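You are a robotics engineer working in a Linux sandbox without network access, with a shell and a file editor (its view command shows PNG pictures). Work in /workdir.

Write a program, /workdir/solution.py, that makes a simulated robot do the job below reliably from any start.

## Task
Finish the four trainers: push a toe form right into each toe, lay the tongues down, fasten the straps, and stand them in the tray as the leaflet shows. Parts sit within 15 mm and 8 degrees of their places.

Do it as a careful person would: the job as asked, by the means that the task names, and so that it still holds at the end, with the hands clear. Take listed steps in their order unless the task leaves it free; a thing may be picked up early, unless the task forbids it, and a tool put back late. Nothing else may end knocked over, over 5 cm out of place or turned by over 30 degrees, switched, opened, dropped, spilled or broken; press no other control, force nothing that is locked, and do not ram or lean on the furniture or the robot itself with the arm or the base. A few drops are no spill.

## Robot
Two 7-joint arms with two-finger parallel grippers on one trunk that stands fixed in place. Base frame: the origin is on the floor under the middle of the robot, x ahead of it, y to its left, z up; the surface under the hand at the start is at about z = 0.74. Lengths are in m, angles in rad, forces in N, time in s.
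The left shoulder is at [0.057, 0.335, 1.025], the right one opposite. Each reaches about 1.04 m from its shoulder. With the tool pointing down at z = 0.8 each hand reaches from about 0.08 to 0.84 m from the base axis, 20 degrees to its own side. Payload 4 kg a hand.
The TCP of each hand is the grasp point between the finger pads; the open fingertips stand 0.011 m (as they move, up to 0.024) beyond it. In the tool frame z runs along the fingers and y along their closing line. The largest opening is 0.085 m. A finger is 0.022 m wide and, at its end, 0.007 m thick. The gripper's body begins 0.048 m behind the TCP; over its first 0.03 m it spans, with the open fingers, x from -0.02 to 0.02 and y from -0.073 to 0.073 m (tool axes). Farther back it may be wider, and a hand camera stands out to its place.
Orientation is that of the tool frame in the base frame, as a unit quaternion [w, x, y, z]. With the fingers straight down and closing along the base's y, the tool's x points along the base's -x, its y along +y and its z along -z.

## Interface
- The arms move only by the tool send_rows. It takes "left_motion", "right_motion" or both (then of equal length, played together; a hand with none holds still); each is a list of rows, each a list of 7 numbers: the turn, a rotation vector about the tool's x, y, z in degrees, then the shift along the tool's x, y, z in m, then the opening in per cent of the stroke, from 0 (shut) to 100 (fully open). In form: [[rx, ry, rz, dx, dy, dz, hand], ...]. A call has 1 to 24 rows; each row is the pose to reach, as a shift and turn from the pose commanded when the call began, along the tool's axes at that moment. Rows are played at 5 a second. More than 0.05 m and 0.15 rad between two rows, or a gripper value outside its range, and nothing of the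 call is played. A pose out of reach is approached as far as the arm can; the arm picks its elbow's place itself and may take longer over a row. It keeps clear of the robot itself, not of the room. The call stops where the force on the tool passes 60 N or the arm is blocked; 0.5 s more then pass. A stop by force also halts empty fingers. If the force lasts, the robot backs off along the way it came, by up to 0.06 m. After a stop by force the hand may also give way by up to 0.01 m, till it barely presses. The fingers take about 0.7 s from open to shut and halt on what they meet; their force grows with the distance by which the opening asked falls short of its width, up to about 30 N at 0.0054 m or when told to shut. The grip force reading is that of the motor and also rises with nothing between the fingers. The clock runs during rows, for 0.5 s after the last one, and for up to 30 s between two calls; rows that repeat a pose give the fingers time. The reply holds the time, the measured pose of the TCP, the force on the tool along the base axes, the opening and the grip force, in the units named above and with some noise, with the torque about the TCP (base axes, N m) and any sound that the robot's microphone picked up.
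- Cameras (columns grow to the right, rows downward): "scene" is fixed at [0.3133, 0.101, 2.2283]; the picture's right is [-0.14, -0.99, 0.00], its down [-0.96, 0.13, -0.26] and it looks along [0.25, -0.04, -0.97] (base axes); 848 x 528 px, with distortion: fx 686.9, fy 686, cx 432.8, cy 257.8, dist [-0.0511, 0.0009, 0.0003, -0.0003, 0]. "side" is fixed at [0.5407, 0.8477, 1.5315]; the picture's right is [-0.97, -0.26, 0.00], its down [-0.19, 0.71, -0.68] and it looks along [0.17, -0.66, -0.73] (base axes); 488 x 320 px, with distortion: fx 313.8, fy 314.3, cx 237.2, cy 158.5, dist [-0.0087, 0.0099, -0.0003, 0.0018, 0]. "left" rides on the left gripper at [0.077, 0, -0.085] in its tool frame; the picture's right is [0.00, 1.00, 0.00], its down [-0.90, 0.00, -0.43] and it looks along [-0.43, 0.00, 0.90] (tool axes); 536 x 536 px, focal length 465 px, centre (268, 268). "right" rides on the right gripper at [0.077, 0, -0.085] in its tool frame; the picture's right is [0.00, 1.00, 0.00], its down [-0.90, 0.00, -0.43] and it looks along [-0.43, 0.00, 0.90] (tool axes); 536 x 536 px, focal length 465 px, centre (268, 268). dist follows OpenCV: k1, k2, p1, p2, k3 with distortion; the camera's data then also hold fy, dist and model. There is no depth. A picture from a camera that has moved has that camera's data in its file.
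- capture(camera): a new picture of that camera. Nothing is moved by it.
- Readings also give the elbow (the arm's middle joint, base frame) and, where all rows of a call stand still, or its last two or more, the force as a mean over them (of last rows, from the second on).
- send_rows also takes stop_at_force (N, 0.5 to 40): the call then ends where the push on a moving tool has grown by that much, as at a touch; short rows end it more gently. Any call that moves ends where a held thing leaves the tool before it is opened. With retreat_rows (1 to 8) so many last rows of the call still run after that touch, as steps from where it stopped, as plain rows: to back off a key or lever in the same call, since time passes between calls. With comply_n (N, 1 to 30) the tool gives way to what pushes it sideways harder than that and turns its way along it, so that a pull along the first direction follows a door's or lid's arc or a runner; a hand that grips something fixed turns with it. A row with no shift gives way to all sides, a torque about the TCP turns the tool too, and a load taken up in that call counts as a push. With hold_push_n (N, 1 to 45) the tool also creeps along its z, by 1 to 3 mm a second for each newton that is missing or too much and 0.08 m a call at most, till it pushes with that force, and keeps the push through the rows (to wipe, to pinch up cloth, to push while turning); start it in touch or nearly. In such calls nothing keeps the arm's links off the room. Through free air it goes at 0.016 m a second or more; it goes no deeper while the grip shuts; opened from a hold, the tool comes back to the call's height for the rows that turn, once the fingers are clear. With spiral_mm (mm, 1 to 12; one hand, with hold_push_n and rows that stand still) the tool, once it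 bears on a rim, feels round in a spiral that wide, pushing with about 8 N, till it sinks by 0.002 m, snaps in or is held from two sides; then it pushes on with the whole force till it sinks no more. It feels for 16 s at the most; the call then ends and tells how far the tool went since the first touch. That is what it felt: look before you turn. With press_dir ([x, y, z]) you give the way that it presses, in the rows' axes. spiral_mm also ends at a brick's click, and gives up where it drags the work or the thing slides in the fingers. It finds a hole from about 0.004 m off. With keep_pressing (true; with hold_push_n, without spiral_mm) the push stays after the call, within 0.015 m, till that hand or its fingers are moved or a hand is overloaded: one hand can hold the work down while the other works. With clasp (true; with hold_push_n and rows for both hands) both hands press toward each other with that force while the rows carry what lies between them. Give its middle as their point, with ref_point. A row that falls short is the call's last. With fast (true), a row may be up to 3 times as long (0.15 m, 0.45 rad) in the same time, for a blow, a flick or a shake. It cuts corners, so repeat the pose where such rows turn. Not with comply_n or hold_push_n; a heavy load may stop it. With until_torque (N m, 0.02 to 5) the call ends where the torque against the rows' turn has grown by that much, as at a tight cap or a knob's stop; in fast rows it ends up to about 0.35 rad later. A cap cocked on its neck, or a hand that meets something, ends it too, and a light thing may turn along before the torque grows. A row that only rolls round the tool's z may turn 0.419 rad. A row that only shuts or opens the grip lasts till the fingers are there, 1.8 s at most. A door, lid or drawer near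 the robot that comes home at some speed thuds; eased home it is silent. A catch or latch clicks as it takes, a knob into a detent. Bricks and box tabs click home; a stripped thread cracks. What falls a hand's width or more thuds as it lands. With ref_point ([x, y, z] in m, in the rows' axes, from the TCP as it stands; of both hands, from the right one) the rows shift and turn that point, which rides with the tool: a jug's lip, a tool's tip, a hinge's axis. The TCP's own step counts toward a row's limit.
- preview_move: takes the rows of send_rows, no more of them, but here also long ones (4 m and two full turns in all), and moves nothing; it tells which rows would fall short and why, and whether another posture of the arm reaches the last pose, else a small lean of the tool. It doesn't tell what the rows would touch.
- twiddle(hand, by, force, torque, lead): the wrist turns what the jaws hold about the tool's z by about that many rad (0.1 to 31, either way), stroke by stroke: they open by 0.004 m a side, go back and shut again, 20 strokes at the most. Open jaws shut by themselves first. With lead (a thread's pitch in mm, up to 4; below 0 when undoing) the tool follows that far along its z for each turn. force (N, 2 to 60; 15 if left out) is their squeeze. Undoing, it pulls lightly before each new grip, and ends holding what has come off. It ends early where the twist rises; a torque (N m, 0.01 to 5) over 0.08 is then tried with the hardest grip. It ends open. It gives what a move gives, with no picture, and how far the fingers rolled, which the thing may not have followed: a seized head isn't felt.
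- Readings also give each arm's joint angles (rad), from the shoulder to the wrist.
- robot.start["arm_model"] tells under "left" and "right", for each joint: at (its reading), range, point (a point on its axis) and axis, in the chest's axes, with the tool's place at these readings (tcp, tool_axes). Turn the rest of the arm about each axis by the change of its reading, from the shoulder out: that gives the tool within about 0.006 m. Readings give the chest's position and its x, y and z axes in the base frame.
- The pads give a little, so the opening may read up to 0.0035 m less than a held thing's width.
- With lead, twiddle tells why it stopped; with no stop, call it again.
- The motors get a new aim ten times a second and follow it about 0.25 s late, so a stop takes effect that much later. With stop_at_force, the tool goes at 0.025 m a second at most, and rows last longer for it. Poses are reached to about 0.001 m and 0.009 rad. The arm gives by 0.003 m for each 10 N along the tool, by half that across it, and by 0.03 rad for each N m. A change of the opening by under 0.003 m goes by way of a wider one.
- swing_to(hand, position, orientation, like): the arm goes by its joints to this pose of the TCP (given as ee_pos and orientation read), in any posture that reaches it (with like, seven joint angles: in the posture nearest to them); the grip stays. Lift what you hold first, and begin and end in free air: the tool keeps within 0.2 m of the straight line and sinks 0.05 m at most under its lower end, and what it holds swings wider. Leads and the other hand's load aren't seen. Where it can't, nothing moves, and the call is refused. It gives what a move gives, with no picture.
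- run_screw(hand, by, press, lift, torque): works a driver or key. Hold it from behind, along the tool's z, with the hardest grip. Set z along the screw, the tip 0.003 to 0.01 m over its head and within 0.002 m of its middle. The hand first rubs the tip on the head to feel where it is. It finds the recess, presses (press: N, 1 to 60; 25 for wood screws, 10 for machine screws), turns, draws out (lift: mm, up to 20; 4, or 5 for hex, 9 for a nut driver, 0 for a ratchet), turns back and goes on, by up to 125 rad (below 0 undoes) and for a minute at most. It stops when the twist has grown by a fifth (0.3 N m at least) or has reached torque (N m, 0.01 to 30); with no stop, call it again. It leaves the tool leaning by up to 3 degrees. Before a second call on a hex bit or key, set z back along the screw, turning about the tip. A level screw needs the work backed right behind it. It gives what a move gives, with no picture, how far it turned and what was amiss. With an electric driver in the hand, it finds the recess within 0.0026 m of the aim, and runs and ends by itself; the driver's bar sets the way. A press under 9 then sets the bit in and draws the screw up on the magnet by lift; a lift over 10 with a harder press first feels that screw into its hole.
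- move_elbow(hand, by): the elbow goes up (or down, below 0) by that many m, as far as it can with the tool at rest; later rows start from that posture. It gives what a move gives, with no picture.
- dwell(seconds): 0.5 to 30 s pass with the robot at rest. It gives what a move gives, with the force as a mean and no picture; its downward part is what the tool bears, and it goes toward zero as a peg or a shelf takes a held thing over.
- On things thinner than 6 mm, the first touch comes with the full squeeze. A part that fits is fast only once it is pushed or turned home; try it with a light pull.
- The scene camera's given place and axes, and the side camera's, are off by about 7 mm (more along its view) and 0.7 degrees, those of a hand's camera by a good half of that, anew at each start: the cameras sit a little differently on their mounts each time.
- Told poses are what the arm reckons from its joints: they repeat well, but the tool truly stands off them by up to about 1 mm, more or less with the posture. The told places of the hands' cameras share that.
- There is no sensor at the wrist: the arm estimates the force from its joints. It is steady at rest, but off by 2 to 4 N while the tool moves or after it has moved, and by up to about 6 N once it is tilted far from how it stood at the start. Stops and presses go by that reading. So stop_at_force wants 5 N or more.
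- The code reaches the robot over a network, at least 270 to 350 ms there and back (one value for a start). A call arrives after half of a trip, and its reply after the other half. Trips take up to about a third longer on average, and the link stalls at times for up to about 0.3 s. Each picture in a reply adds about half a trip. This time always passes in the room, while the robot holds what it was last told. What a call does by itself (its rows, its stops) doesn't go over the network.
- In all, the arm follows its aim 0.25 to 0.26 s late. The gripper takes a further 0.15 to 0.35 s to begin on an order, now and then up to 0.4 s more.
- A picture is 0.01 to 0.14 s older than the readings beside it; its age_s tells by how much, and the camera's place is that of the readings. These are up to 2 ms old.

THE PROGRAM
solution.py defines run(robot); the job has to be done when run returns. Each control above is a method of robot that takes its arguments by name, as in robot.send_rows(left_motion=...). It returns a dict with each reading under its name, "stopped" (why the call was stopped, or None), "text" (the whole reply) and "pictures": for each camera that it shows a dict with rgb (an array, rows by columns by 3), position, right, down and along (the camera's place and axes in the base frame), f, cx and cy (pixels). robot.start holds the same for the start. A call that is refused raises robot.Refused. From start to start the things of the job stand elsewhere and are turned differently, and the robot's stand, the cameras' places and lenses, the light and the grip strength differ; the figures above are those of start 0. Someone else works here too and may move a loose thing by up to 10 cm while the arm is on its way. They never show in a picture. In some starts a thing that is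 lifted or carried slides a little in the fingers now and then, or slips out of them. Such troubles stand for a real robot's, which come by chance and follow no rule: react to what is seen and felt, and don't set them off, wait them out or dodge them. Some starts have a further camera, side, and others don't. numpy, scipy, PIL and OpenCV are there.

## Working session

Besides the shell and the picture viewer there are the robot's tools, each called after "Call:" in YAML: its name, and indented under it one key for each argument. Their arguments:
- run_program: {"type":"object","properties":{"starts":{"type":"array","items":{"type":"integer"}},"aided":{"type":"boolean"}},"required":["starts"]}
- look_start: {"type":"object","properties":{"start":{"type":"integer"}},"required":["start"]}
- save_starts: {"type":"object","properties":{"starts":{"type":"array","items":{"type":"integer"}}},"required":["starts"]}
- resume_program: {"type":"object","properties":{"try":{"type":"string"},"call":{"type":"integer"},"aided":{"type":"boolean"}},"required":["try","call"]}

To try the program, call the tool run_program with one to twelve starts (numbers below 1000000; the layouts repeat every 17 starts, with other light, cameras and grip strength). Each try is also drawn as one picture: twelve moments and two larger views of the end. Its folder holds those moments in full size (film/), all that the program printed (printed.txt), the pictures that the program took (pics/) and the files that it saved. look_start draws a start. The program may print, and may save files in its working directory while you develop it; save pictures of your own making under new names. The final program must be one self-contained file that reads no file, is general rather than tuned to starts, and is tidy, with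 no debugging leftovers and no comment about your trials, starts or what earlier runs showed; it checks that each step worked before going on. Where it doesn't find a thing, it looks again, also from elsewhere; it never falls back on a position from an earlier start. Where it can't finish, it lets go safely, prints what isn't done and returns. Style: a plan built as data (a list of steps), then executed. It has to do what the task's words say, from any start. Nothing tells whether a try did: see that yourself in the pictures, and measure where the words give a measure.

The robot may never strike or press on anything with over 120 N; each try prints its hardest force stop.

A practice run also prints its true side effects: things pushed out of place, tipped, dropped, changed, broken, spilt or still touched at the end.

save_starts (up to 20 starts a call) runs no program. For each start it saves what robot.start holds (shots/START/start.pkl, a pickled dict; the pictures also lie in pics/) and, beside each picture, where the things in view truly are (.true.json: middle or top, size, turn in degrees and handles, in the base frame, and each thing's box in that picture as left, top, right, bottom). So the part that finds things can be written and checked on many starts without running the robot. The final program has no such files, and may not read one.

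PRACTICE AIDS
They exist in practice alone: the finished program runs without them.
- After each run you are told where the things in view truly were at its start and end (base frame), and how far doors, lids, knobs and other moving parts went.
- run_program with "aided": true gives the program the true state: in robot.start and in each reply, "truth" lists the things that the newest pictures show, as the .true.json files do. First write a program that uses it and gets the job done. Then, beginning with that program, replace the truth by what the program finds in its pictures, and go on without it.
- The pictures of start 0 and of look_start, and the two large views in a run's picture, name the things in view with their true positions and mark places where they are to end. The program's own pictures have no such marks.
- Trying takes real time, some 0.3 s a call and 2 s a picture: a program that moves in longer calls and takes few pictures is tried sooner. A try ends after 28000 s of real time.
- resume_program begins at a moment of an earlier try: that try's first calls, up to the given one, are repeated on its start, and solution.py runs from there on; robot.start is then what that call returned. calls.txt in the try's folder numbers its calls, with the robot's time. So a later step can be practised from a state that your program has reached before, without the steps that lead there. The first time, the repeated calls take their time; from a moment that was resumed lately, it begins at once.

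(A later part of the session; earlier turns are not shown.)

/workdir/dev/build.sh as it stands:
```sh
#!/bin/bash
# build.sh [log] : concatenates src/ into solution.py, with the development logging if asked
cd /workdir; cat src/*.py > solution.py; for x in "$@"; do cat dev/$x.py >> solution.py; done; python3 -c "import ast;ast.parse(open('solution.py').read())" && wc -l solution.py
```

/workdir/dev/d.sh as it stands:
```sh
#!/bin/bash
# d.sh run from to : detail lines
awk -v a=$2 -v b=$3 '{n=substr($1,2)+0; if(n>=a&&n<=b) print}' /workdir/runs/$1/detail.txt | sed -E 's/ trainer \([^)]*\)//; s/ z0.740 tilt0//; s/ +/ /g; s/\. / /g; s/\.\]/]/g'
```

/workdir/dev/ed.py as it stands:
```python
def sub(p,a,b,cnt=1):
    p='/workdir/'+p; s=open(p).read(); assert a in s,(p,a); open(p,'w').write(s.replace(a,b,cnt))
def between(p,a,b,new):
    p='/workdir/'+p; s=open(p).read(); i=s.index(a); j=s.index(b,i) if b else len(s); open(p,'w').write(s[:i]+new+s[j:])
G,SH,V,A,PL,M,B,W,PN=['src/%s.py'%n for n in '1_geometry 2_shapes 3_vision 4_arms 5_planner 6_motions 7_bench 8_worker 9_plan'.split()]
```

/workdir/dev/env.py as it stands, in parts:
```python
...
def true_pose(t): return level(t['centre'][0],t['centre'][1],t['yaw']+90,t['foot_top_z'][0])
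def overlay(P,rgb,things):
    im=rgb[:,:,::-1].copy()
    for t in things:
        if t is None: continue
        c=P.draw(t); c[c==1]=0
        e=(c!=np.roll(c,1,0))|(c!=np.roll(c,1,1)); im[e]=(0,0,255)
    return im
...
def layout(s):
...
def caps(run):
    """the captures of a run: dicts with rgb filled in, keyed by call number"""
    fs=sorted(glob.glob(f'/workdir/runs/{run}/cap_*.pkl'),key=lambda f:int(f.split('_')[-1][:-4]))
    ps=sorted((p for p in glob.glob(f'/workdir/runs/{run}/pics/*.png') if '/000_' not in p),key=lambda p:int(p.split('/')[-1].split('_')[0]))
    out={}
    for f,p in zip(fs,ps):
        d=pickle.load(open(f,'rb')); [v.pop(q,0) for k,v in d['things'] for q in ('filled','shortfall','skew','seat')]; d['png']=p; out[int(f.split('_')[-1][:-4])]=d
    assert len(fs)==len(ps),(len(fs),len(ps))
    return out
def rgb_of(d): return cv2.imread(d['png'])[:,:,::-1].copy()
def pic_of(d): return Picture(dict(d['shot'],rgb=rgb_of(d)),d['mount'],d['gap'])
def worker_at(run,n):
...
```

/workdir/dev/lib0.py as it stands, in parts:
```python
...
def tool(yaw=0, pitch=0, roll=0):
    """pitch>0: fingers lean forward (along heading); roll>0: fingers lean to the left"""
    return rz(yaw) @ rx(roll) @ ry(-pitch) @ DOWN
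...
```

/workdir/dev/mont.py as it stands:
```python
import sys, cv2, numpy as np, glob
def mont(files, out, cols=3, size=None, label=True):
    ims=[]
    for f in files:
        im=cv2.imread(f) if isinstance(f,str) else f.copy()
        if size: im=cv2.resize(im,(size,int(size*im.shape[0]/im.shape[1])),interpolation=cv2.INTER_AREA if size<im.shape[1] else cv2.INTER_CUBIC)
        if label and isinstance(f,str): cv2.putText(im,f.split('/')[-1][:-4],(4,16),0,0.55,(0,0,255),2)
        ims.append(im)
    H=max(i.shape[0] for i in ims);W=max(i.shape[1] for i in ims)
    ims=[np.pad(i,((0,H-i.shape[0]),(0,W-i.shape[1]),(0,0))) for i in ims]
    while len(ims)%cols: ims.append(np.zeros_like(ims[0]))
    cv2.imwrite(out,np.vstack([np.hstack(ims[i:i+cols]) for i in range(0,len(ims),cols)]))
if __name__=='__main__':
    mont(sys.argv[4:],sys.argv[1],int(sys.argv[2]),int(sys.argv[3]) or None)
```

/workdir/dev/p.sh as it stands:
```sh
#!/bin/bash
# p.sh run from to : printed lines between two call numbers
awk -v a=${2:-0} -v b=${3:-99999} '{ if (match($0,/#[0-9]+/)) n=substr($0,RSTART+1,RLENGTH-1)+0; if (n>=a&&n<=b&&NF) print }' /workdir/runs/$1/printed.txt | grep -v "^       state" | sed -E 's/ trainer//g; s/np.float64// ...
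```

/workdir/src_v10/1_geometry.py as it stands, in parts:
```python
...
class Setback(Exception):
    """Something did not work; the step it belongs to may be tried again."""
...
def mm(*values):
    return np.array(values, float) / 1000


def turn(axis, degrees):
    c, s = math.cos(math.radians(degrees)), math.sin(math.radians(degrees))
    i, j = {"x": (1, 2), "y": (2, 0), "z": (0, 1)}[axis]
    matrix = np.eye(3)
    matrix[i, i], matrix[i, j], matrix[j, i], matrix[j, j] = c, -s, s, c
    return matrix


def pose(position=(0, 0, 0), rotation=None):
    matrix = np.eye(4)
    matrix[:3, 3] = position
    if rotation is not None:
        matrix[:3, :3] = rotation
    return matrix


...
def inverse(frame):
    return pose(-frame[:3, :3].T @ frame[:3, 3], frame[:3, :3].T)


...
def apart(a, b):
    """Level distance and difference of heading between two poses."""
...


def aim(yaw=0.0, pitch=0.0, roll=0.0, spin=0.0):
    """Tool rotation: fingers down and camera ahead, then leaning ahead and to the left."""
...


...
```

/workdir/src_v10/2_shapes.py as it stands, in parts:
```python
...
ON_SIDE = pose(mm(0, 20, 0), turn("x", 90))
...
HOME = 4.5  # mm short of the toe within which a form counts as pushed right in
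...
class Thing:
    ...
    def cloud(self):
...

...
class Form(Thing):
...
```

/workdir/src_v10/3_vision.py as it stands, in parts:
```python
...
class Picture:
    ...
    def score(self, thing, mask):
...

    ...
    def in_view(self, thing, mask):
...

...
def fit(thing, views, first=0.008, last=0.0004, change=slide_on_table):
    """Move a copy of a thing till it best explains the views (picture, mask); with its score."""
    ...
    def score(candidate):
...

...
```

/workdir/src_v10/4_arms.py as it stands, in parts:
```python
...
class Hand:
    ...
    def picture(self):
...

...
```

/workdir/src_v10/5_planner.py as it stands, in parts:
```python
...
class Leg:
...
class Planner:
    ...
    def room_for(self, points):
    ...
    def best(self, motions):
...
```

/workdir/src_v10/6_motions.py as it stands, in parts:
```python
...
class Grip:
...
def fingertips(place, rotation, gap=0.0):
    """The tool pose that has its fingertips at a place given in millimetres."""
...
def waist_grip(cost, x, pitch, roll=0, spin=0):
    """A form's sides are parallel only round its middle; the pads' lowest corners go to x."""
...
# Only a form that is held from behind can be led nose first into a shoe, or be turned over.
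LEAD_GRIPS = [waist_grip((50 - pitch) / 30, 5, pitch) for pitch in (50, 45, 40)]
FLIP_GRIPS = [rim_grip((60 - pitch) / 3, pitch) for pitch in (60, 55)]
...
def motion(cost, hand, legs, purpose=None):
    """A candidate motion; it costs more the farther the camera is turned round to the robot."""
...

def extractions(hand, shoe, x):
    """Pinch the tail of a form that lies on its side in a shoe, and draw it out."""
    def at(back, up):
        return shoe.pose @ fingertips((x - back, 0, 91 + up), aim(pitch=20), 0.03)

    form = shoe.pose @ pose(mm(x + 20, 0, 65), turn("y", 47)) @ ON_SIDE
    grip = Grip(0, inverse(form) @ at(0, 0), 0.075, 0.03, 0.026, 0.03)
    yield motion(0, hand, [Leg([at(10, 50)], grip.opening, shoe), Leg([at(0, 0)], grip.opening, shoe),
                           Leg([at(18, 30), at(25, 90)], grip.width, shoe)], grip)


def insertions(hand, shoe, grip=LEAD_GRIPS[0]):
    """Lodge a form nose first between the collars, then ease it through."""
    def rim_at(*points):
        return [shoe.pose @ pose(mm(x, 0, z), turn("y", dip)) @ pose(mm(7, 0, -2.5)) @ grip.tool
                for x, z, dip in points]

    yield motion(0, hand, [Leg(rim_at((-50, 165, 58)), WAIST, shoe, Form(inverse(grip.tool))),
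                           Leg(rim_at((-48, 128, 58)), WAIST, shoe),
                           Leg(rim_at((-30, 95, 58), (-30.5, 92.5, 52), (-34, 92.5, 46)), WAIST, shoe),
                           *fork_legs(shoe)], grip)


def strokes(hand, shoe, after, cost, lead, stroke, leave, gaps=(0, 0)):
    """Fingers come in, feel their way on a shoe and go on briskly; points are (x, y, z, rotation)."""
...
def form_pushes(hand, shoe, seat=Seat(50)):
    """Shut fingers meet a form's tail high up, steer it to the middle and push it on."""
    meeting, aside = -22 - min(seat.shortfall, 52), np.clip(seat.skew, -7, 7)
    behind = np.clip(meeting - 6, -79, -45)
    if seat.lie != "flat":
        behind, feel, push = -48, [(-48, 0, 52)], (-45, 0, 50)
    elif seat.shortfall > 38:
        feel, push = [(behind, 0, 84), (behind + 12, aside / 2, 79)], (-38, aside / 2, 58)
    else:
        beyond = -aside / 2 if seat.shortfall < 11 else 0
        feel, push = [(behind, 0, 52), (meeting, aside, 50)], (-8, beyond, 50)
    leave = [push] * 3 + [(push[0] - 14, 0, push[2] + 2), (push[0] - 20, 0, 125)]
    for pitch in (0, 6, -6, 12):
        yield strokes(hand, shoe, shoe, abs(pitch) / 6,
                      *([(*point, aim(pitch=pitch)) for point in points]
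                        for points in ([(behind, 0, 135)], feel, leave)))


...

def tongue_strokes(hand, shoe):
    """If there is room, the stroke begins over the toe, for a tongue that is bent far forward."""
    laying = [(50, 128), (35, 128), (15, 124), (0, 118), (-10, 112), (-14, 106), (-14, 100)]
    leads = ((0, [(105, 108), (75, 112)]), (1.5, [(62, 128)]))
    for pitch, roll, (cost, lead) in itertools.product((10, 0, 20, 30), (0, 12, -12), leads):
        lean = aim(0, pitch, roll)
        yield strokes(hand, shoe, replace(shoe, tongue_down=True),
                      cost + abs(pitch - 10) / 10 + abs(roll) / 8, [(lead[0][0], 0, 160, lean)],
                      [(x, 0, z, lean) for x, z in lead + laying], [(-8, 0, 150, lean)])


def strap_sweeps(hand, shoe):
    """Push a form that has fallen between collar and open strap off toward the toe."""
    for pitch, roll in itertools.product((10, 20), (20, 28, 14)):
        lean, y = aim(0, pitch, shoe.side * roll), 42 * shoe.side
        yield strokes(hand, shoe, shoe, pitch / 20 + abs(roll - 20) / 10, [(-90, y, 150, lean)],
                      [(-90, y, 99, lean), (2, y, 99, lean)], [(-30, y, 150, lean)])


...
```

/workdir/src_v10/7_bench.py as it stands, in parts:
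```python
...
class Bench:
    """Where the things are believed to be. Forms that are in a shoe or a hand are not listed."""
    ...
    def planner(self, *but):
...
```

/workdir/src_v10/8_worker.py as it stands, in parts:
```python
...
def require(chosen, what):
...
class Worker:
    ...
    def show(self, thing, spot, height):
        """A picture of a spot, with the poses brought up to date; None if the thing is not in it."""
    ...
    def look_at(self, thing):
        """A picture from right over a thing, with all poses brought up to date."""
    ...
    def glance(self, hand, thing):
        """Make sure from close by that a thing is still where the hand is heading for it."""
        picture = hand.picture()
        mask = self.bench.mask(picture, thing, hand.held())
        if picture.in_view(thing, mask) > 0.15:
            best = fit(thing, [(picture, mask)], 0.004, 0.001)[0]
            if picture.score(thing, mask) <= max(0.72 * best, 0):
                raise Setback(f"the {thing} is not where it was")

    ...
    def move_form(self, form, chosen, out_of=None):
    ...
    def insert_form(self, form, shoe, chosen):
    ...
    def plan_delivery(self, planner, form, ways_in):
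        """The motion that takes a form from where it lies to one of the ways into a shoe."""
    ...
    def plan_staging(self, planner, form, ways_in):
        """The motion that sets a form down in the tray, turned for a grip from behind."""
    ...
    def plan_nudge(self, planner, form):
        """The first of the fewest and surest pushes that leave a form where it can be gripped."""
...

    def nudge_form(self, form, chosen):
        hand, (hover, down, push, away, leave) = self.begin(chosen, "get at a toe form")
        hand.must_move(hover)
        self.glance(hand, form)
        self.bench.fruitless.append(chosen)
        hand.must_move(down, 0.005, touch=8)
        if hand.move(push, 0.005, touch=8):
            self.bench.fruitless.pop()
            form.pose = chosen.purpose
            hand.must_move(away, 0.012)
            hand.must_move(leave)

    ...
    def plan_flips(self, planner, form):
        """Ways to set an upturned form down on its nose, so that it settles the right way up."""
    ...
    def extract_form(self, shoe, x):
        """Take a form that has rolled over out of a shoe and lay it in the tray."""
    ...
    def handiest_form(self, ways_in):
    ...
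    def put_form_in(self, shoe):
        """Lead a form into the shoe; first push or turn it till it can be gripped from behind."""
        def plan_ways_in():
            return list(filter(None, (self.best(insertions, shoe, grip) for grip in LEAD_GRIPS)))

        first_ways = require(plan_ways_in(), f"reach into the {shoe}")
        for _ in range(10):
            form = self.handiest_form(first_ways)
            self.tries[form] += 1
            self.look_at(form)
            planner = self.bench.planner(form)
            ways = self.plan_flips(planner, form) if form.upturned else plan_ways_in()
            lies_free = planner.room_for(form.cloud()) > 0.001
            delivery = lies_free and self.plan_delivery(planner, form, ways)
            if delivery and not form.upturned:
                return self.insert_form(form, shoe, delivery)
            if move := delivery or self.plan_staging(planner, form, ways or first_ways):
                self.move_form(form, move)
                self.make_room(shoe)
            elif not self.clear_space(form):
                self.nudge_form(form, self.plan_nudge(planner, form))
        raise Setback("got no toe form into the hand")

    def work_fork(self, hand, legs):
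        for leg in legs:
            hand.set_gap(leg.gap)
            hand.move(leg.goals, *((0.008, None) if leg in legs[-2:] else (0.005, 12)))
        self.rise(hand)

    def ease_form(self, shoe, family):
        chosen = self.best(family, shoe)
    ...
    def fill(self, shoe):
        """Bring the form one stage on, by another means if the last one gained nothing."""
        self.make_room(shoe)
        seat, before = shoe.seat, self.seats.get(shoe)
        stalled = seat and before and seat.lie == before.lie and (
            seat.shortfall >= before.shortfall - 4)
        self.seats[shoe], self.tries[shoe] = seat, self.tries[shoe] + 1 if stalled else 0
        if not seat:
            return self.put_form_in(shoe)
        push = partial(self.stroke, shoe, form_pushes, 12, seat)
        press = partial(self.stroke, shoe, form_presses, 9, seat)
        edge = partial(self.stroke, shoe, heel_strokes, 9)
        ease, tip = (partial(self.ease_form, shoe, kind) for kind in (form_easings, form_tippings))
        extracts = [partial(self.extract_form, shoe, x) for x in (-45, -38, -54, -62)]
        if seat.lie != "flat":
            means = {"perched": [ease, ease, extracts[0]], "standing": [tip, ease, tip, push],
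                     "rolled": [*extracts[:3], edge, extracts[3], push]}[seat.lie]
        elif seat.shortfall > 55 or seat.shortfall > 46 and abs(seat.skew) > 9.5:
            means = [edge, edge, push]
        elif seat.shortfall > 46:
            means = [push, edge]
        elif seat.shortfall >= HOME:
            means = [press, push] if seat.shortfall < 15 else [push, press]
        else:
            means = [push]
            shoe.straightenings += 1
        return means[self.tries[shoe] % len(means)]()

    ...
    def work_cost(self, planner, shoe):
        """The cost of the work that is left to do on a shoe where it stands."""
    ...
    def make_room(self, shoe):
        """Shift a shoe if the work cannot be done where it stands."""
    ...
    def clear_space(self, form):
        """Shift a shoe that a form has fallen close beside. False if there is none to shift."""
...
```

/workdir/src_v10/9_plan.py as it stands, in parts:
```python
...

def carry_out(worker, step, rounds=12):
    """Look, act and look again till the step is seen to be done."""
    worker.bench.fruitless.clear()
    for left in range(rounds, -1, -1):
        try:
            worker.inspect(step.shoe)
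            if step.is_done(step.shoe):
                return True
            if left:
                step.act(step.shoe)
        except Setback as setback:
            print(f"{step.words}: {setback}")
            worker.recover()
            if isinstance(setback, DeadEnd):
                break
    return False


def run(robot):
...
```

```bash
cd /workdir && W=200 dev/p.sh 036_start144 128 190 | grep -v recover; python3 dev/s.py 036 143 145 146 147 148 | grep -v "^  END" | sed -E 's/(\.[0-9])[0-9]+/\1/g' | cut -c1-330
```

```text
 #128 send_rows heard: thud [-1.0, 2.0, -1.2]
 INHAND #128 t325 carry_form:1839 r [ 0.684 -0.366 0.922] g60.0 F[-1.0, 2.0, -1.2] inhand [ 81. 6. -57.] dtilt 45 dyaw 104
INJECTED 15 18 [([0.665, -0.368, 0.81], 103)]
toe form in the green left: released on purpose
#132 t332 search form
 #137 saw green left (0.700,-0.359,23) err(0.2,0.1,-0.3) T/S [60.0, 86.0] form [-36. 5. 70.] t103 y104
#137 t340 extract_form green left -45
toe form in the green left: found no way to reach into the green left
 #139 saw green left (0.700,-0.359,23) err(0.2,0.1,-0.3) T/S [60.0, 86.0] form [-36. 5. 70.] t103 y104
#139 t342 extract_form green left -38
toe form in the green left: found no way to reach into the green left
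 #141 saw green left (0.700,-0.359,23) err(0.4,-0.3,-0.3) T/S [60.0, 86.0] form [-36. 5. 70.] t103 y104
#141 t344 extract_form green left -54
toe form in the green left: found no way to reach into the green left
 #143 saw green left (0.700,-0.359,23) err(0.4,-0.3,-0.3) T/S [60.0, 86.0] form [-36. 5. 70.] t103 y104
#143 t346 stroke green left heel_strokes 9
 #147 TRUE MOVE green left [ 0.7 -0.359 0.793] -> [ 0.718 -0.351 0.793] yaw -65.0 tilt 0
 #147 send_rows stopped in row 24 (right hand): TOUCH [-1.5, 1.9, 0.5]
 #152 saw green left (0.624,-0.415,6) err(0.6,0.5,0.2) T/S [61.4, 52.8] form [-50. 5. 77.] t101 y93
#152 t373 move_shoe green left [right cost 6.7 at [ 0.569 -0.395 0.888] yaw 16 tilt 0 roll 0]
 #157 send_rows stopped in row 5 (right hand): TOUCH [-0.2, 3.0, 4.3]
toe form in the green left: the right hand was stopped on its way
 #161 saw green left (0.624,-0.414,6) err(1.1,0.7,0.0) T/S [61.3, 52.7] form [-47. 7. 75.] t104 y99
#161 t401 move_shoe green left [right cost 6.6 at [ 0.57 -0.395 0.888] yaw 16 tilt 0 roll 0]
 #166 send_rows stopped in row 5 (right hand): TOUCH [-0.9, 3.3, 2.8]
toe form in the green left: the right hand was stopped on its way
 #170 saw green left (0.624,-0.414,6) err(0.6,0.6,0.0) T/S [61.3, 52.7] form [-42. 7. 75.] t104 y100
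#170 t429 move_shoe green left [right cost 6.6 at [ 0.569 -0.395 0.888] yaw 16 tilt 0 roll 0]
 #175 TRUE MOVE green left [ 0.623 -0.415 0.793] -> [ 0.623 -0.422 0.793] yaw -82.0 tilt 0
 #175 send_rows stopped in row 6 (right hand): TOUCH [1.2, 0.1, 1.0]
toe form in the green left: the right hand was stopped on its way
 #176 TRUE MOVE green left [ 0.623 -0.422 0.793] -> [ 0.616 -0.42 0.793] yaw -84.0 tilt 0
 #179 saw green left (0.618,-0.420,6) err(1.5,0.1,0.1) T/S [61.3, 52.7] form [-36. 7. 74.] t105 y97
toe form in the green left: found no way to make room round the green left
 #181 saw green left (0.618,-0.420,6) err(1.5,0.1,0.1) T/S [61.3, 52.7] form [-36. 7. 74.] t105 y97
toe form in the green left: found no way to make room round the green left
 #183 saw green left (0.618,-0.420,6) err(1.5,0.1,0.1) T/S [61.3, 52.7] form [-36. 7. 74.] t105 y97
toe form in the green left: found no way to make room round the green left
 #185 saw green left (0.618,-0.420,6) err(1.5,0.1,0.1) T/S [61.3, 52.7] form [-36. 7. 74.] t105 y97
toe form in the green left: found no way to make room round the green left
 #187 saw green left (0.618,-0.420,6) err(1.5,0.1,0.1) T/S [61.3, 52.7] form [-36. 7. 74.] t105 y97
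not done toe form in the green left
 #190 saw blue left (0.679,0.371,-1) err(-0.1,-0.6,-0.1) T/S [60.0, 86.0]
#190 t484 put_form_in blue left
== 143 
  #26 I:gl P LEFT#35 ~ [right hand was stopped on its way] ~ ?f 
  #42 I:gl (-7,-54,53 t100 y100) Mgr t [right hand was stopped on its way] 
  #61 I:gl (3,-61,47 t111 y111) Mgr N D D P ~ 
     INJ702,-282,751,169,64,-079,765,0 ?f 
  #151 I:gl D P ~ 
     INJ702,-282,751,169,64,-001,77,10 ?f 
  #185 I:gl D P (-12,1,58 t19 y1)s53/2.6 U (18,2,42 t2 y0)s33/1.3 U (52,-1,43 t1 y-1)s2/0 
  #251 I:br P LEFT#260 ~ [left hand was stopped on its way] ?f (-30,-3,67 t102 y-102)srolled/0 X D ~ [left hand nohold] ?f 
  #285 I:br D ~ ~ P ~ 
     INJ774,447,751,169,883,368,76,0 ?f 
  #323 I:br N N D LEFT#356 ~ [left hand was stopped on its way] ?f 
  #364 I:br D D P ~ (-12,-2,58 t20 y-1)s52/-2.6 U (24,-2,42 t2 y-2)s27/-2.6 U (50,-1,43 t1 y-1)s2/0.5 Mgr 
  #456 I:gr (52,-1,43 t1 y-1) Mgl Mgr D ~ ~ Mgr P (-11,-2,57 t19 y-2)s52/-3.9 U (18,-2,42 t2 y-3)s32/-1.3 U (51,0,43 t1 y0)s3/0 
  #570 I:bl (50,-1,43 t1 y-1) Mbr N Mbl D ~ ~ Mbl D P (-13,2,58 t19 y0)s53/0 U (28,1,42 t1 y0)s23/1.3 U (51,-1,43 t1 y-1)s1/-0.4 
== 145 
  #27 I:br D ~ 
     INJ731,15,772,7 ?f 
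  #46 I:br D ~ ~ 
     INJ725,132,77,9 ?f 
  #68 I:br D ~ P LEFT#105 (-0,-1,54 t15 y0)s45/-5.2 U (17,-2,42 t2 y-2)s32/0 U (52,1,43 t1 y0)s0/2 
  #135 I:gl N D P thud#174 ~ 
     INJ672,-095,756,169 ?f 
  #183 I:gl N D ~ D ~ P (-12,1,58 t18 y0)s53/0 U (28,1,42 t1 y0)s23/2.6 U (51,-3,43 t1 y0)s0/-3 
  #279 I:bl N P (-12,1,58 t20 y0)s54/0 U (28,2,42 t1 y1)s23/1.3 U (51,-1,43 t1 y0)s2/-1 
  #340 I:gr N D D P LEFT#404 (-1,-2,54 t15 y-1)s44/-2.6 U (19,-2,42 t2 y-3)s31/-1.3 U (50,1,43 t1 y-1)s2/2.4 
== 146 Mbr 
  #42 I:br D D ~ 
     INJ72,129,765,0 ?f 
  #76 I:br D P ~ 
     INJ756,23,77,9,895,356,76,0 ?f 
  #110 I:br D P ~ LEFT#145 (-20,4,52 t20 y0)s70/11.7 H (11,-1,42 t2 y4)s40/-3.9 U (11,-1,44 t1 y4)s40/-3.9 S (42,-2,43 t0 y1)s8/-3 S (51,-1,43 t1 y1)s1/-1.4 
  #198 I:gl D D P ~ 
     INJ717,024,765,0 ?f 
  #250 I:gl D P ~ (-8,0,57 t18 y0)s48/2.6 U (26,1,42 t1 y0)s25/2.6 U (52,-1,43 t1 y0)s2/-0.5 
  #316 I:gr N N D ~...x3 P [green right moved] back ?f 
  #376 I:gr P ~ LEFT#396 (-8,-1,57 t18 y0)s48/-1.3 U (17,-1,42 t2 y-2)s34/-1.3 U (51,1,43 t1 y-1)s2/1.4 
  #426 I:bl N...x3 P ~ LEFT#482 (-7,2,56 t18 y-1)s48/1.3 U (17,2,42 t2 y0)s33/2.6 U (43,0,43 t0 y1)s8/-0.5 S (51,-0,43 t1 y1)s1/-1.4 
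== 147 
  #26 I:gl N D ~ 
     INJ829,-06,76,0 ?f 
  #57 I:gl N N P ~ (-7,0,56 t18 y-2)s49/-1.3 U (18,2,42 t2 y0)s32/1.3 U (51,-1,43 t1 y1)s2/-09261308573497486 
  #130 I:br D t P ~ 
     INJ731,219,771,6 ?f 
  #164 I:br D P LEFT#191 ~ t (-6,3,79 t54 y9)sstanding/0 Tip (-10,4,51 t19 y5)s59/9.1 H (15,-1,42 t2 y9)s35/-7.8 U (52,3,43 t1 y6)s1/-2.7 
  #239 I:gr D P thud#266 ~ 
     INJ623,-101,756,169 ?f 
  #274 I:gr D ~ ~ P ~ (-7,-2,56 t18 y-2)s49/-2.6 U (14,-2,42 t2 y-3)s37/-1.3 U (51,1,43 t1 y-1)s2/1.4 
  #341 I:bl N D P ~ (-5,1,56 t16 y-1)s47/2.6 U (17,1,42 t2 y0)s32/2.6 U (52,-1,43 t1 y0)s1/-0.5 
== 148 REF:swing_to it found no way there; nothing #23 REF:swing_to it found no way there; nothing #25 Mgl ~ ~ 
  #44 I:gl N P LEFT#76 (-7,6,49 t16 y5)s56/11.7 H (23,4,42 t2 y10)s27/-1.3 U (51,-4,43 t1 y6)s2/-9.8 U (51,-1,43 t1 y3)s2/-3.9 
  #115 I:br D P LEFT#140 ~ [left hand was stopped on its way] ~ ?f 
  #148 I:br D ~ P (-10,-1,58 t19 y0)s52/-2.6 U (21,-1,42 t2 y-1)s30/-1.3 U (51,1,43 t1 y0)s2/0.4 
  #212 I:gr N N D P thud#261 ~ 
     INJ737,-353,783,1,68,-174,751,169 ?f 
  #269 I:gr ?f Mgr N D ~ Mgr D ~ P ~ 
     INJ752,-061,759,174 ?f 
  #371 I:gr N D ~ D ~ P ~ 
     INJ74,-077,774,18 ?f 
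  #435 I:gr D ~ P LEFT#462 ~ [right hand was stopped on its way] ?f 
  #470 I:gr D P LEFT#496 ~ [right hand was stopped on its way] ?f (-23,6,65 t102 y114)srolled/0 X D ~ 
  #520 I:gr D ~ P LEFT#548 ~ [right hand was stopped on its way] ~ ?f 
  #555 I:gr D P (-8,-6,49 t16 y-3)s56/-13 H (22,-4,42 t2 y-10)s28/1.3 U (51,4,43 t1 y-6)s0/9.3 U (50,2,43 t1 y-3)s2/4.7 
  #628 I:bl N P LEFT#660 (-10,1,57 t19 y2)s49/1.3 U (24,2,42 t2 y1)s26/1.3 U (51,0,43 t1 y1)s3/-09261308573497486 
```

```bash
cd /workdir/dev && python3 - <<'E'
from ed import *
between(M,'def extractions','def insertions','''def extractions(hand, shoe, x):
    """Pinch the tail of a form that lies badly in a shoe, and draw it out."""
    form = shoe.pose @ pose(mm(x + 20, 0, 65), turn("y", 47)) @ ON_SIDE
    for pitch, roll in itertools.product((20, 10), (0, 6, -6)):
        above, pinch, *out = (shoe.pose @ fingertips((x - back, 0, z), aim(0, pitch, roll), 0.03)
                              for back, z in ((10, 141), (0, 91), (18, 121), (25, 181)))
        grip = Grip(0, inverse(form) @ pinch, 0.075, 0.03, 0.026, 0.03)
        yield motion((20 - pitch) / 10 + abs(roll) / 3, hand,
                     [Leg([above], grip.opening, shoe), Leg([pinch], grip.opening, shoe),
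                      Leg(out, grip.width, shoe)], grip)


''')
between(M,'def tongue_strokes','def strap_sweeps','''def tongue_strokes(hand, shoe):
    path = [(68, 128), (35, 128), (15, 124), (0, 118), (-10, 112), (-14, 106), (-14, 100)]
    for pitch, roll in itertools.product((10, 0, 20, 30), (0, 12, -12)):
        lean = aim(0, pitch, roll)
        yield strokes(hand, shoe, replace(shoe, tongue_down=True),
                      abs(pitch - 10) / 10 + abs(roll) / 8, [(68, 0, 165, lean)],
                      [(x, 0, z, lean) for x, z in path], [(-8, 0, 150, lean)])


''')
E
python3 - <<'E'
from env import *
W,B,d=worker_at('036_start144',139)
s=[s for s in B.shoes if str(s).startswith('green left')][0]
for x in (-45,-38,-54,-62):
    m=W.best(extractions,s,x); print(x,m and round(m.cost,1))
W.move_form=lambda *a: print('ok',round(a[1].cost,1),end=' ')
for L in range(17):
    R,shoes,forms,tray,table=layout(L); W=Worker(R); B=W.bench; B.shoes,B.forms,B.tray,B.table=shoes,forms,tray,table
    W.move_form=lambda *a: print(round(a[1].cost,1),end=' ')
    for s in shoes:
        try: W.extract_form(s,-45)
        except Setback as e: print('FAIL',math.isinf(W.work_cost(B.planner(s),s)),str(e)[16:22],end=' ')
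    print('|',L)
E
cd ..; dev/d.sh 036_start142 672 690 | cut -c1-190;  dev/d.sh 036_start143 264 282 | cut -c1-190; W=220 dev/p.sh 036_start148 20 27; dev/p.sh 036_start146 362 376
```

```text
-45 1.3
-38 1.2
-54 1.5
-62 1.7
7.4 7.0 8.5 7.5 | 0
5.4 5.7 9.7 7.6 | 1
6.7 8.4 12.7 7.7 | 2
6.7 8.0 7.2 7.5 | 3
6.9 6.2 6.2 7.7 | 4
6.4 7.1 6.3 7.4 | 5
6.4 7.4 7.4 7.2 | 6
6.5 7.9 8.0 7.7 | 7
7.6 6.7 9.9 7.7 | 8
6.2 6.3 7.5 7.7 | 9
5.6 5.3 9.3 7.5 | 10
6.7 8.2 8.2 7.4 | 11
6.6 7.6 FAIL True reach  7.4 | 12
6.1 8.1 8.7 7.0 | 13
5.8 7.0 12.8 7.6 | 14
6.7 8.5 9.0 7.7 | 15
6.5 7.1 11.6 7.7 | 16
#672 t1590 begin:1685 l [0.705 0.14 0.971] g64.5 F[3.0, 2.5, 1.1]
#673 t1592 travel:1665 l [0.764 0.14 0.975] g64.5 F[1.4, 3.6, -0.1]
#674 t1594 carry_form:1829 l [0.764 0.139 0.833] g64.5 F[-0.2, 4.8, 0.3]
#676 t1598 carry_form:1833 l [0.763 0.14 0.783] g64.5 F[2.0, 3.1, 0.4]
#677 t1600 carry_form:1835 l [0.763 0.14 0.784] g54.1 F[1.8, 3.4, -0.2]
#678 t1602 carry_form:1835 l [0.763 0.14 0.784] g54.1 F[1.4, 3.2, 0.2]
#679 t1606 carry_form:1839 l [0.7 0.418 0.922] g53.6 F[-0.6, 0.9, -2.0] inhand [-1 -0 8] dtilt -10 dyaw -2 | blue left err(0.9,-1.5,-0.1) T/S [59.7, 87.9]
#681 t1609 insert_form:1856 l [0.702 0.418 0.884] g53.6 F[0.5, 0.9, -0.4] inhand [-2 -0 9] dtilt -10 dyaw -2 | blue left err(0.9,-1.5,-0.1) T/S [59.7, 87.9]
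#682 t1612 insert_form:1857 l [0.711 0.418 0.855] g52.5 F[2.0, 1.4, -1.5] inhand [-5 1 4] dtilt -39 dyaw -1 | blue left err(-11.1,-3.5,2.9) T/S [75.0, 88.0] form [-29 -5 106] t7 y2
#683 t1614 work_fork:2045 l [0.711 0.418 0.855] g61.1 F[2.5, 1.7, -2.0] | blue left err(-11.1,-3.5,2.9) T/S [75.0, 88.0] form [-33 -11 87] t10 y7
#684 t1616 work_fork:2046 l [0.72 0.419 0.897] g61.1 F[0.3, 1.3, -0.2] | blue left err(-11.1,-3.5,2.9) T/S [75.0, 88.0] form [-33 -11 87] t10 y7
#685 t1618 work_fork:2045 l [0.72 0.419 0.897] g19.5 F[0.3, 1.1, -0.8] | blue left err(-11.1,-3.5,2.9) T/S [75.0, 88.0] form [-33 -11 87] t10 y7
#686 t1620 work_fork:2046 l [0.697 0.419 0.898] g19.5 F[1.2, -0.5, -0.5] | blue left err(-11.1,-3.5,2.9) T/S [75.0, 88.0] form [-33 -11 87] t10 y7
#687 t1622 work_fork:2045 l [0.697 0.419 0.898] g53.6 F[0.6, -0.5, -0.5] | blue left err(-11.1,-3.5,2.9) T/S [75.0, 88.0] form [-33 -11 87] t10 y7
#688 t1625 work_fork:2046 l [0.669 0.419 0.879] g53.6 F[-0.6, 1.3, -0.2] | blue left err(-11.1,-3.5,2.9) T/S [75.0, 88.0] form [-33 -11 87] t10 y7
#689 t1626 work_fork:2045 l [0.668 0.419 0.879] g37.7 F[0.2, 2.7, 0.4] | blue left err(-11.1,-3.5,2.9) T/S [75.0, 88.0] form [-33 -11 87] t10 y7
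#690 t1629 work_fork:2046 l [0.678 0.415 0.858] g38.0 F[0.6, 1.6, -0.1] | blue left err(-10.1,-4.5,3.9) T/S [75.0, 88.0] form [-33 -11 87] t9 y7
#264 t644 begin:1685 l [0.672 0.488 0.971] g85.2 F[-1.3, 0.6, -0.2]
#265 t648 travel:1665 l [0.556 0.49 1.177] g85.2 F[-0.7, 0.6, -4.0]
#267 t651 travel:1665 l [0.604 0.49 1.017] g85.2 F[-0.8, 0.3, -1.8]
#269 t654 begin:1685 l [0.604 0.49 1.017] g75.2 F[-0.4, 0.5, -2.3]
#270 t656 travel:1665 l [0.635 0.49 0.973] g75.2 F[-0.7, 1.8, -1.6]
#271 t658 carry_form:1829 l [0.635 0.49 0.902] g75.2 F[-1.0, 1.0, -2.0] | blue right err(0.0,0.6,-0.4) T/S [60.0, 86.0] form [-30 -3 67] t102 y-102
#273 t662 carry_form:1833 l [0.645 0.49 0.852] g75.2 F[-1.1, 0.9, -1.8] | blue right err(0.0,0.6,-0.4) T/S [60.0, 86.0] form [-30 -3 67] t102 y-102
#274 t664 carry_form:1835 l [0.645 0.49 0.852] g12.8 F[-1.8, -0.5, -2.0] | blue right err(2.0,-19.4,4.6) T/S [60.0, 86.3] form [-24 -6 70] t129 y-145
#275 t665 carry_form:1835 l [0.645 0.49 0.853] g12.8 F[-2.0, -0.6, -2.2] | blue right err(2.0,-19.4,4.6) T/S [60.0, 86.3] form [-24 -6 71] t129 y-145
#276 t671 carry_form:1839 l [0.706 0.16 0.944] g3.2 F[0.3, 1.1, -2.6] inhand [ -5 -2 -22] dtilt 65 dyaw -161
#277 t673 carry_form:1839 l [0.695 0.142 0.838] g3.2 F[-1.1, 0.7, -3.7] inhand [ -6 -2 -22] dtilt 66 dyaw -162
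#278 t674 recover:1817 l [0.695 0.142 0.838] g3.2 F[-1.0, 0.8, -4.1] inhand [ -5 -1 -22] dtilt 66 dyaw -162
#279 t676 let_go:1797 l [0.694 0.142 0.838] g74.8 F[-1.2, 0.9, -3.9]
#280 t679 rise:1660 l [0.695 0.141 0.974] g74.8 F[-0.6, -0.5, -3.6]
#281 t681 begin:1685 l [0.695 0.142 0.973] g84.8 F[-0.6, -0.5, -3.6]
#282 t685 travel:1665 l [0.65 0.151 1.177] g84.8 F[-0.8, -0.3, -2.2]
#22 t58 read_label
 #23 REFUSED swing_to it found no way there; nothing moved
 #25 REFUSED swing_to it found no way there; nothing moved
#365 t881 recover
#366 t883 put_back right
#371 t898 search form
 #376 saw green right (0.689,-0.231,-1) err(0.8,-0.6,-0.6) T/S [60.0, 86.4]
#376 t909 put_form_in green right
```

```bash
cd /workdir/dev && cat t_glance.py; grep -h "insert_form:" ../runs/03[56]_start*/detail.txt | awk 'NR%2==1' | sed -E 's/.* g([0-9.]+) .*inhand \[([^]]*)\] dtilt (\S+).*/\1 \2 \3/' | sort -n | awk '{printf "%s/%s/%s ",$1,$4,$5}'; echo; grep -c "not where it was" ../runs/03[456]_start*/printed.txt | grep -v ":0"
```

```text
import sys; sys.path.insert(0,'/workdir/dev')
from env import *
ims=[]; tot=0
for run in sys.argv[1:]:
    last=None
    for n,d in caps(run).items():
        if not d['tag'].startswith('glance'): continue
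        P=pic_of(d); things=[globals()[k](**v) for k,v in d['things']]
        loose=[t for t in things if isinstance(t,(Shoe,Form))]
        kind=Form if ('pick_form' in d['tag'].split('<')[1] or 'nudge' in d['tag']) else Shoe
        th=min((t for t in loose if isinstance(t,kind)),key=lambda t:math.dist(t.pose[:2,3],P.tool[:2,3]))
        held=[Form(P.tool@d['load'][1]['pose'])] if d['load'] else []
        mask=P.besides([t for t in loose if t is not th]+held); tot+=1
        iv=P.in_view(th,mask); s0=P.score(th,mask); s1,f=fit(th,[(P,mask)],0.004,0.001); di,an=apart(f.pose,th.pose); L=likeness(th,P,mask)
        T=[t for t in d['truth'] if t['name']==('toe form' if kind is Form else str(th))]
        e=min((apart(true_pose(t),th.pose) for t in T),default=(-1,-1))
        if iv>0.15 and (di>0.006 or an>5 or L<0.5):
            c=P.draw(th)*mask
            print(f"{run[9:]} {n:3d} {d['tag'].split('<')[1][:9]:9s} {d['tag'].split('<')[2][:6]:6s} iv{iv:.2f} L{L:.2f} d{di*1000:.0f},{an:.0f} true err {e[0]*1000:.0f},{e[1]:.0f} score {s0:.0f}>{s1:.0f}",{k:int((c==v).sum()) for k,v in PATCH_CODES.items() if k in('blue','green','black') and (c==v).any()})
            if last is None or n-last>12:
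                ims.append(cv2.resize(overlay(P,rgb_of(d),[th]),(268,268),interpolation=cv2.INTER_AREA)); cv2.putText(ims[-1],run[9:]+' '+str(n),(5,20),0,0.7,(0,0,255),2)
            last=n
print(tot)
ims=ims[:20]; ims+=[np.zeros_like(ims[0])]*(-len(ims)%5)
cv2.imwrite('/workdir/v/show.png',np.vstack([np.hstack(ims[i:i+5]) for i in range(0,len(ims),5)]))
46.8/-2./-5 47.3/-2./-0 47.4/-1./-0 47.5/-1./-0 47.5/-1./-0 47.5/-1./-0 47.5/-0./-0 47.5/-0./-0 47.6/-1./0 47.6/-1./-0 47.6/-1./-0 47.6/-1./-0 47.6/-1./-0 47.6/-1./0 47.9/-1./-0 47.9/-0./-0 47.9/0./-0 47.9/-0./-0 47.9/0./0 48.0/-0./0 48.0/-0./-0 48.0/-0./-0 48.0/-1./-0 48.0/-1./-0 48.0/-1./0 48.0/-0./0 48.0/0./-0 48.0/-1./0 48.0/-0./-0 48.0/0./-0 48.0/0./-0 48.1/0./-0 48.1/-0./0 48.1/-0./-0 48.1/0./-0 48.1/0./-0 48.3/-1./0 48.3/0./0 48.4/-0./-0 48.4/0./-0 48.4/-0./-0 48.4/1./0 48.5/-0./-0 48.5/0./-0 48.6/1./-0 48.7/0./-0 48.8/-0./0 49.2/1./0 49.3/2./-0 49.3/1./-0 49.6/1./-6 50.4/3./0 53.6/9./-10 
../runs/034_start129/printed.txt:1
../runs/035_start126/printed.txt:1
../runs/035_start129/printed.txt:4
../runs/035_start139/printed.txt:1
../runs/036_start146/printed.txt:1
```

```bash
cd /workdir/dev && cat > t_glance.py <<'E'
from env import *
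from multiprocessing import Pool
def one(run):
    out=[]; table=layout(int(run.split('start')[1])%17)[4]; rng=np.random.default_rng(0)
    for n,d in caps(run).items():
        if not d['tag'].startswith('glance'): continue
        P=pic_of(d); things=[globals()[k](**v) for k,v in d['things']]; B=Bench(); B.table=table
        B.shoes=[t for t in things if isinstance(t,Shoe)]; B.forms=[t for t in things if isinstance(t,Form)]
        by=d['tag'].split('<')[1]
        th=min(B.forms if by in('carry_form','nudge_form') and 'extract' not in d['tag'] else B.shoes,key=lambda t:math.dist(t.pose[:2,3],P.tool[:2,3]))
        held=[Form(P.tool@d['load'][1]['pose'])] if d['load'] else []
        mask=B.mask(P,th,held); iv=P.in_view(th,mask)
        if iv<=0.15: out.append((9,run,n,by,iv)); continue
        s0=P.score(th,mask); s1,f=fit(th,[(P,mask)],0.004,0.001)
        T=[t for t in d['truth'] if t['name']==('toe form' if isinstance(th,Form) else str(th))]
        t=min(T,key=lambda t:apart(true_pose(t),th.pose),default=None)
        r=s0/max(s1,1); im=None
        if r<0.8: im=cv2.resize(overlay(P,rgb_of(d),[th]),(268,268),interpolation=cv2.INTER_AREA); cv2.putText(im,run[9:]+' '+str(n),(5,20),0,0.7,(0,0,255),2)
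        out.append((round(r,2),run,n,by,round(iv,2),round(s0),round(s1),np.round(apart(f.pose,th.pose),3),t and (np.round(apart(true_pose(t),th.pose),3),t['tilt']),im))
    return out
runs=[r.split('/')[-1] for r in sorted(glob.glob('/workdir/runs/'+sys.argv[1]))]
with Pool(2) as p: R=sorted(sum(p.map(one,runs,1),[]),key=lambda r:r[0])
print(len(R),'unseen',Counter(r[3] for r in R if r[0]==9))
R=[r for r in R if r[0]<0.8][:15]
for r in R: print(*r[:-1])
ims=[r[-1] for r in R]; ims+=[np.zeros_like(ims[0])]*(-len(ims)%5)
cv2.imwrite('/workdir/v/show.png',np.vstack([np.hstack(ims[i:i+5]) for i in range(0,len(ims),5)]))
E
time python3 t_glance.py '03[56]_start*'
```

```text
628 unseen Counter({'nudge_form': 24})
-18174.69 035_start126 66 nudge_form 0.72 -18175 -5344 [ 0.054 20.925] (array([0.069, 0.556]), 0)
-7.13 035_start139 241 nudge_form 0.26 -13448 1887 [ 0.058 16.94 ] (array([0.083, 1.891]), 0)
-0.71 035_start129 46 carry_form 0.81 -17627 24968 [0.062 0.   ] (array([0.065, 0.357]), 0)
0.52 036_start146 365 insert_form 0.59 20425 39137 [0.015 2.042] (array([0.014, 3.036]), 0)
0.58 035_start129 381 nudge_form 0.34 1520 2623 [0.036 9.964] (array([0.001, 0.926]), 0)
0.61 035_start129 499 nudge_form 0.34 1563 2581 [ 0.024 12.29 ] (array([0.001, 0.345]), 0)
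0.63 035_start129 488 nudge_form 0.34 1603 2529 [0.03  6.311] (array([0.001, 0.345]), 0)
0.74 036_start148 599 stroke 0.34 8529 11476 [0.01  5.409] (array([0.001, 0.293]), 0)
real	0m49.215s
user	1m29.680s
sys	0m1.233s
```

View /workdir/v/show.png

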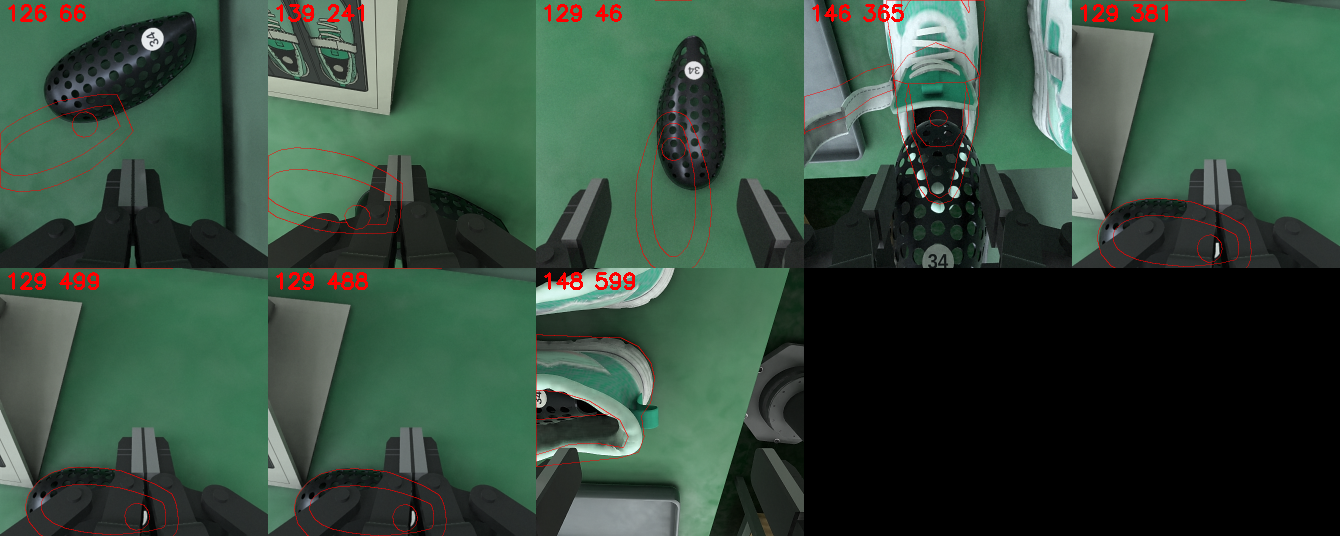

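```bash
cd /workdir/dev && python3 - <<'E'
from ed import *
sub(W,'if picture.score(thing, mask) <= max(0.72 * best, 0):','if picture.score(thing, mask) < 0.72 * max(best, 0) - 1500:')
sub(M,'LEAD_GRIPS = [waist_grip((50 - pitch) / 30, 5, pitch) for pitch in (50, 45, 40)]','''LEAD_GRIPS = [replace(waist_grip((50 - pitch) / 30, 5, pitch), leeway=0.004)
              for pitch in (50, 45, 40)]''')
sub(M,'pinch, 0.075, 0.03, 0.026, 0.03)','pinch, 0.075, 0.03, 0.03, 0.03)')
between(W,'        if seat.lie != "flat":\n            means','        elif seat.shortfall >= HOME','''        if seat.lie != "flat":
            means = {"perched": [ease, ease, *extracts], "rolled": [*extracts, ease, push],
                     "standing": [tip, ease, tip, push, *extracts]}[seat.lie]
        elif seat.shortfall > 55 or seat.shortfall > 46 and abs(seat.skew) > 6:
            means = [edge, edge, push, edge, ease, extracts[0]]
        elif seat.shortfall > 46:
            means = [push, edge, push, ease]
''')
between(W,'        first_ways = require(plan_ways_in()','    def work_fork','''        first_ways = require(plan_ways_in(), f"reach into the {shoe}")
        for _ in range(10):
            form = self.handiest_form(first_ways)
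            self.tries[form] += 1
            try:
                self.look_at(form)
            except Setback:
                self.clear_space(form)
                raise
            planner = self.bench.planner(form)
            ways = self.plan_flips(planner, form) if form.upturned else plan_ways_in()
            lies_free = planner.room_for(form.cloud()) > 0.001
            delivery = lies_free and self.plan_delivery(planner, form, ways)
            if delivery and not form.upturned:
                return self.insert_form(form, shoe, delivery)
            if move := delivery or self.plan_staging(planner, form, ways or first_ways):
                self.move_form(form, move)
            elif not self.clear_space(form):
                self.nudge_form(form, self.plan_nudge(planner, form))
            self.look_at(shoe)
            if move:
                self.make_room(shoe)
        raise Setback("got no toe form into the hand")

''')
sub(PN,'rounds=12','rounds=20')
E
cd ..
dev/build.sh log
```

```text
2391 solution.py
```

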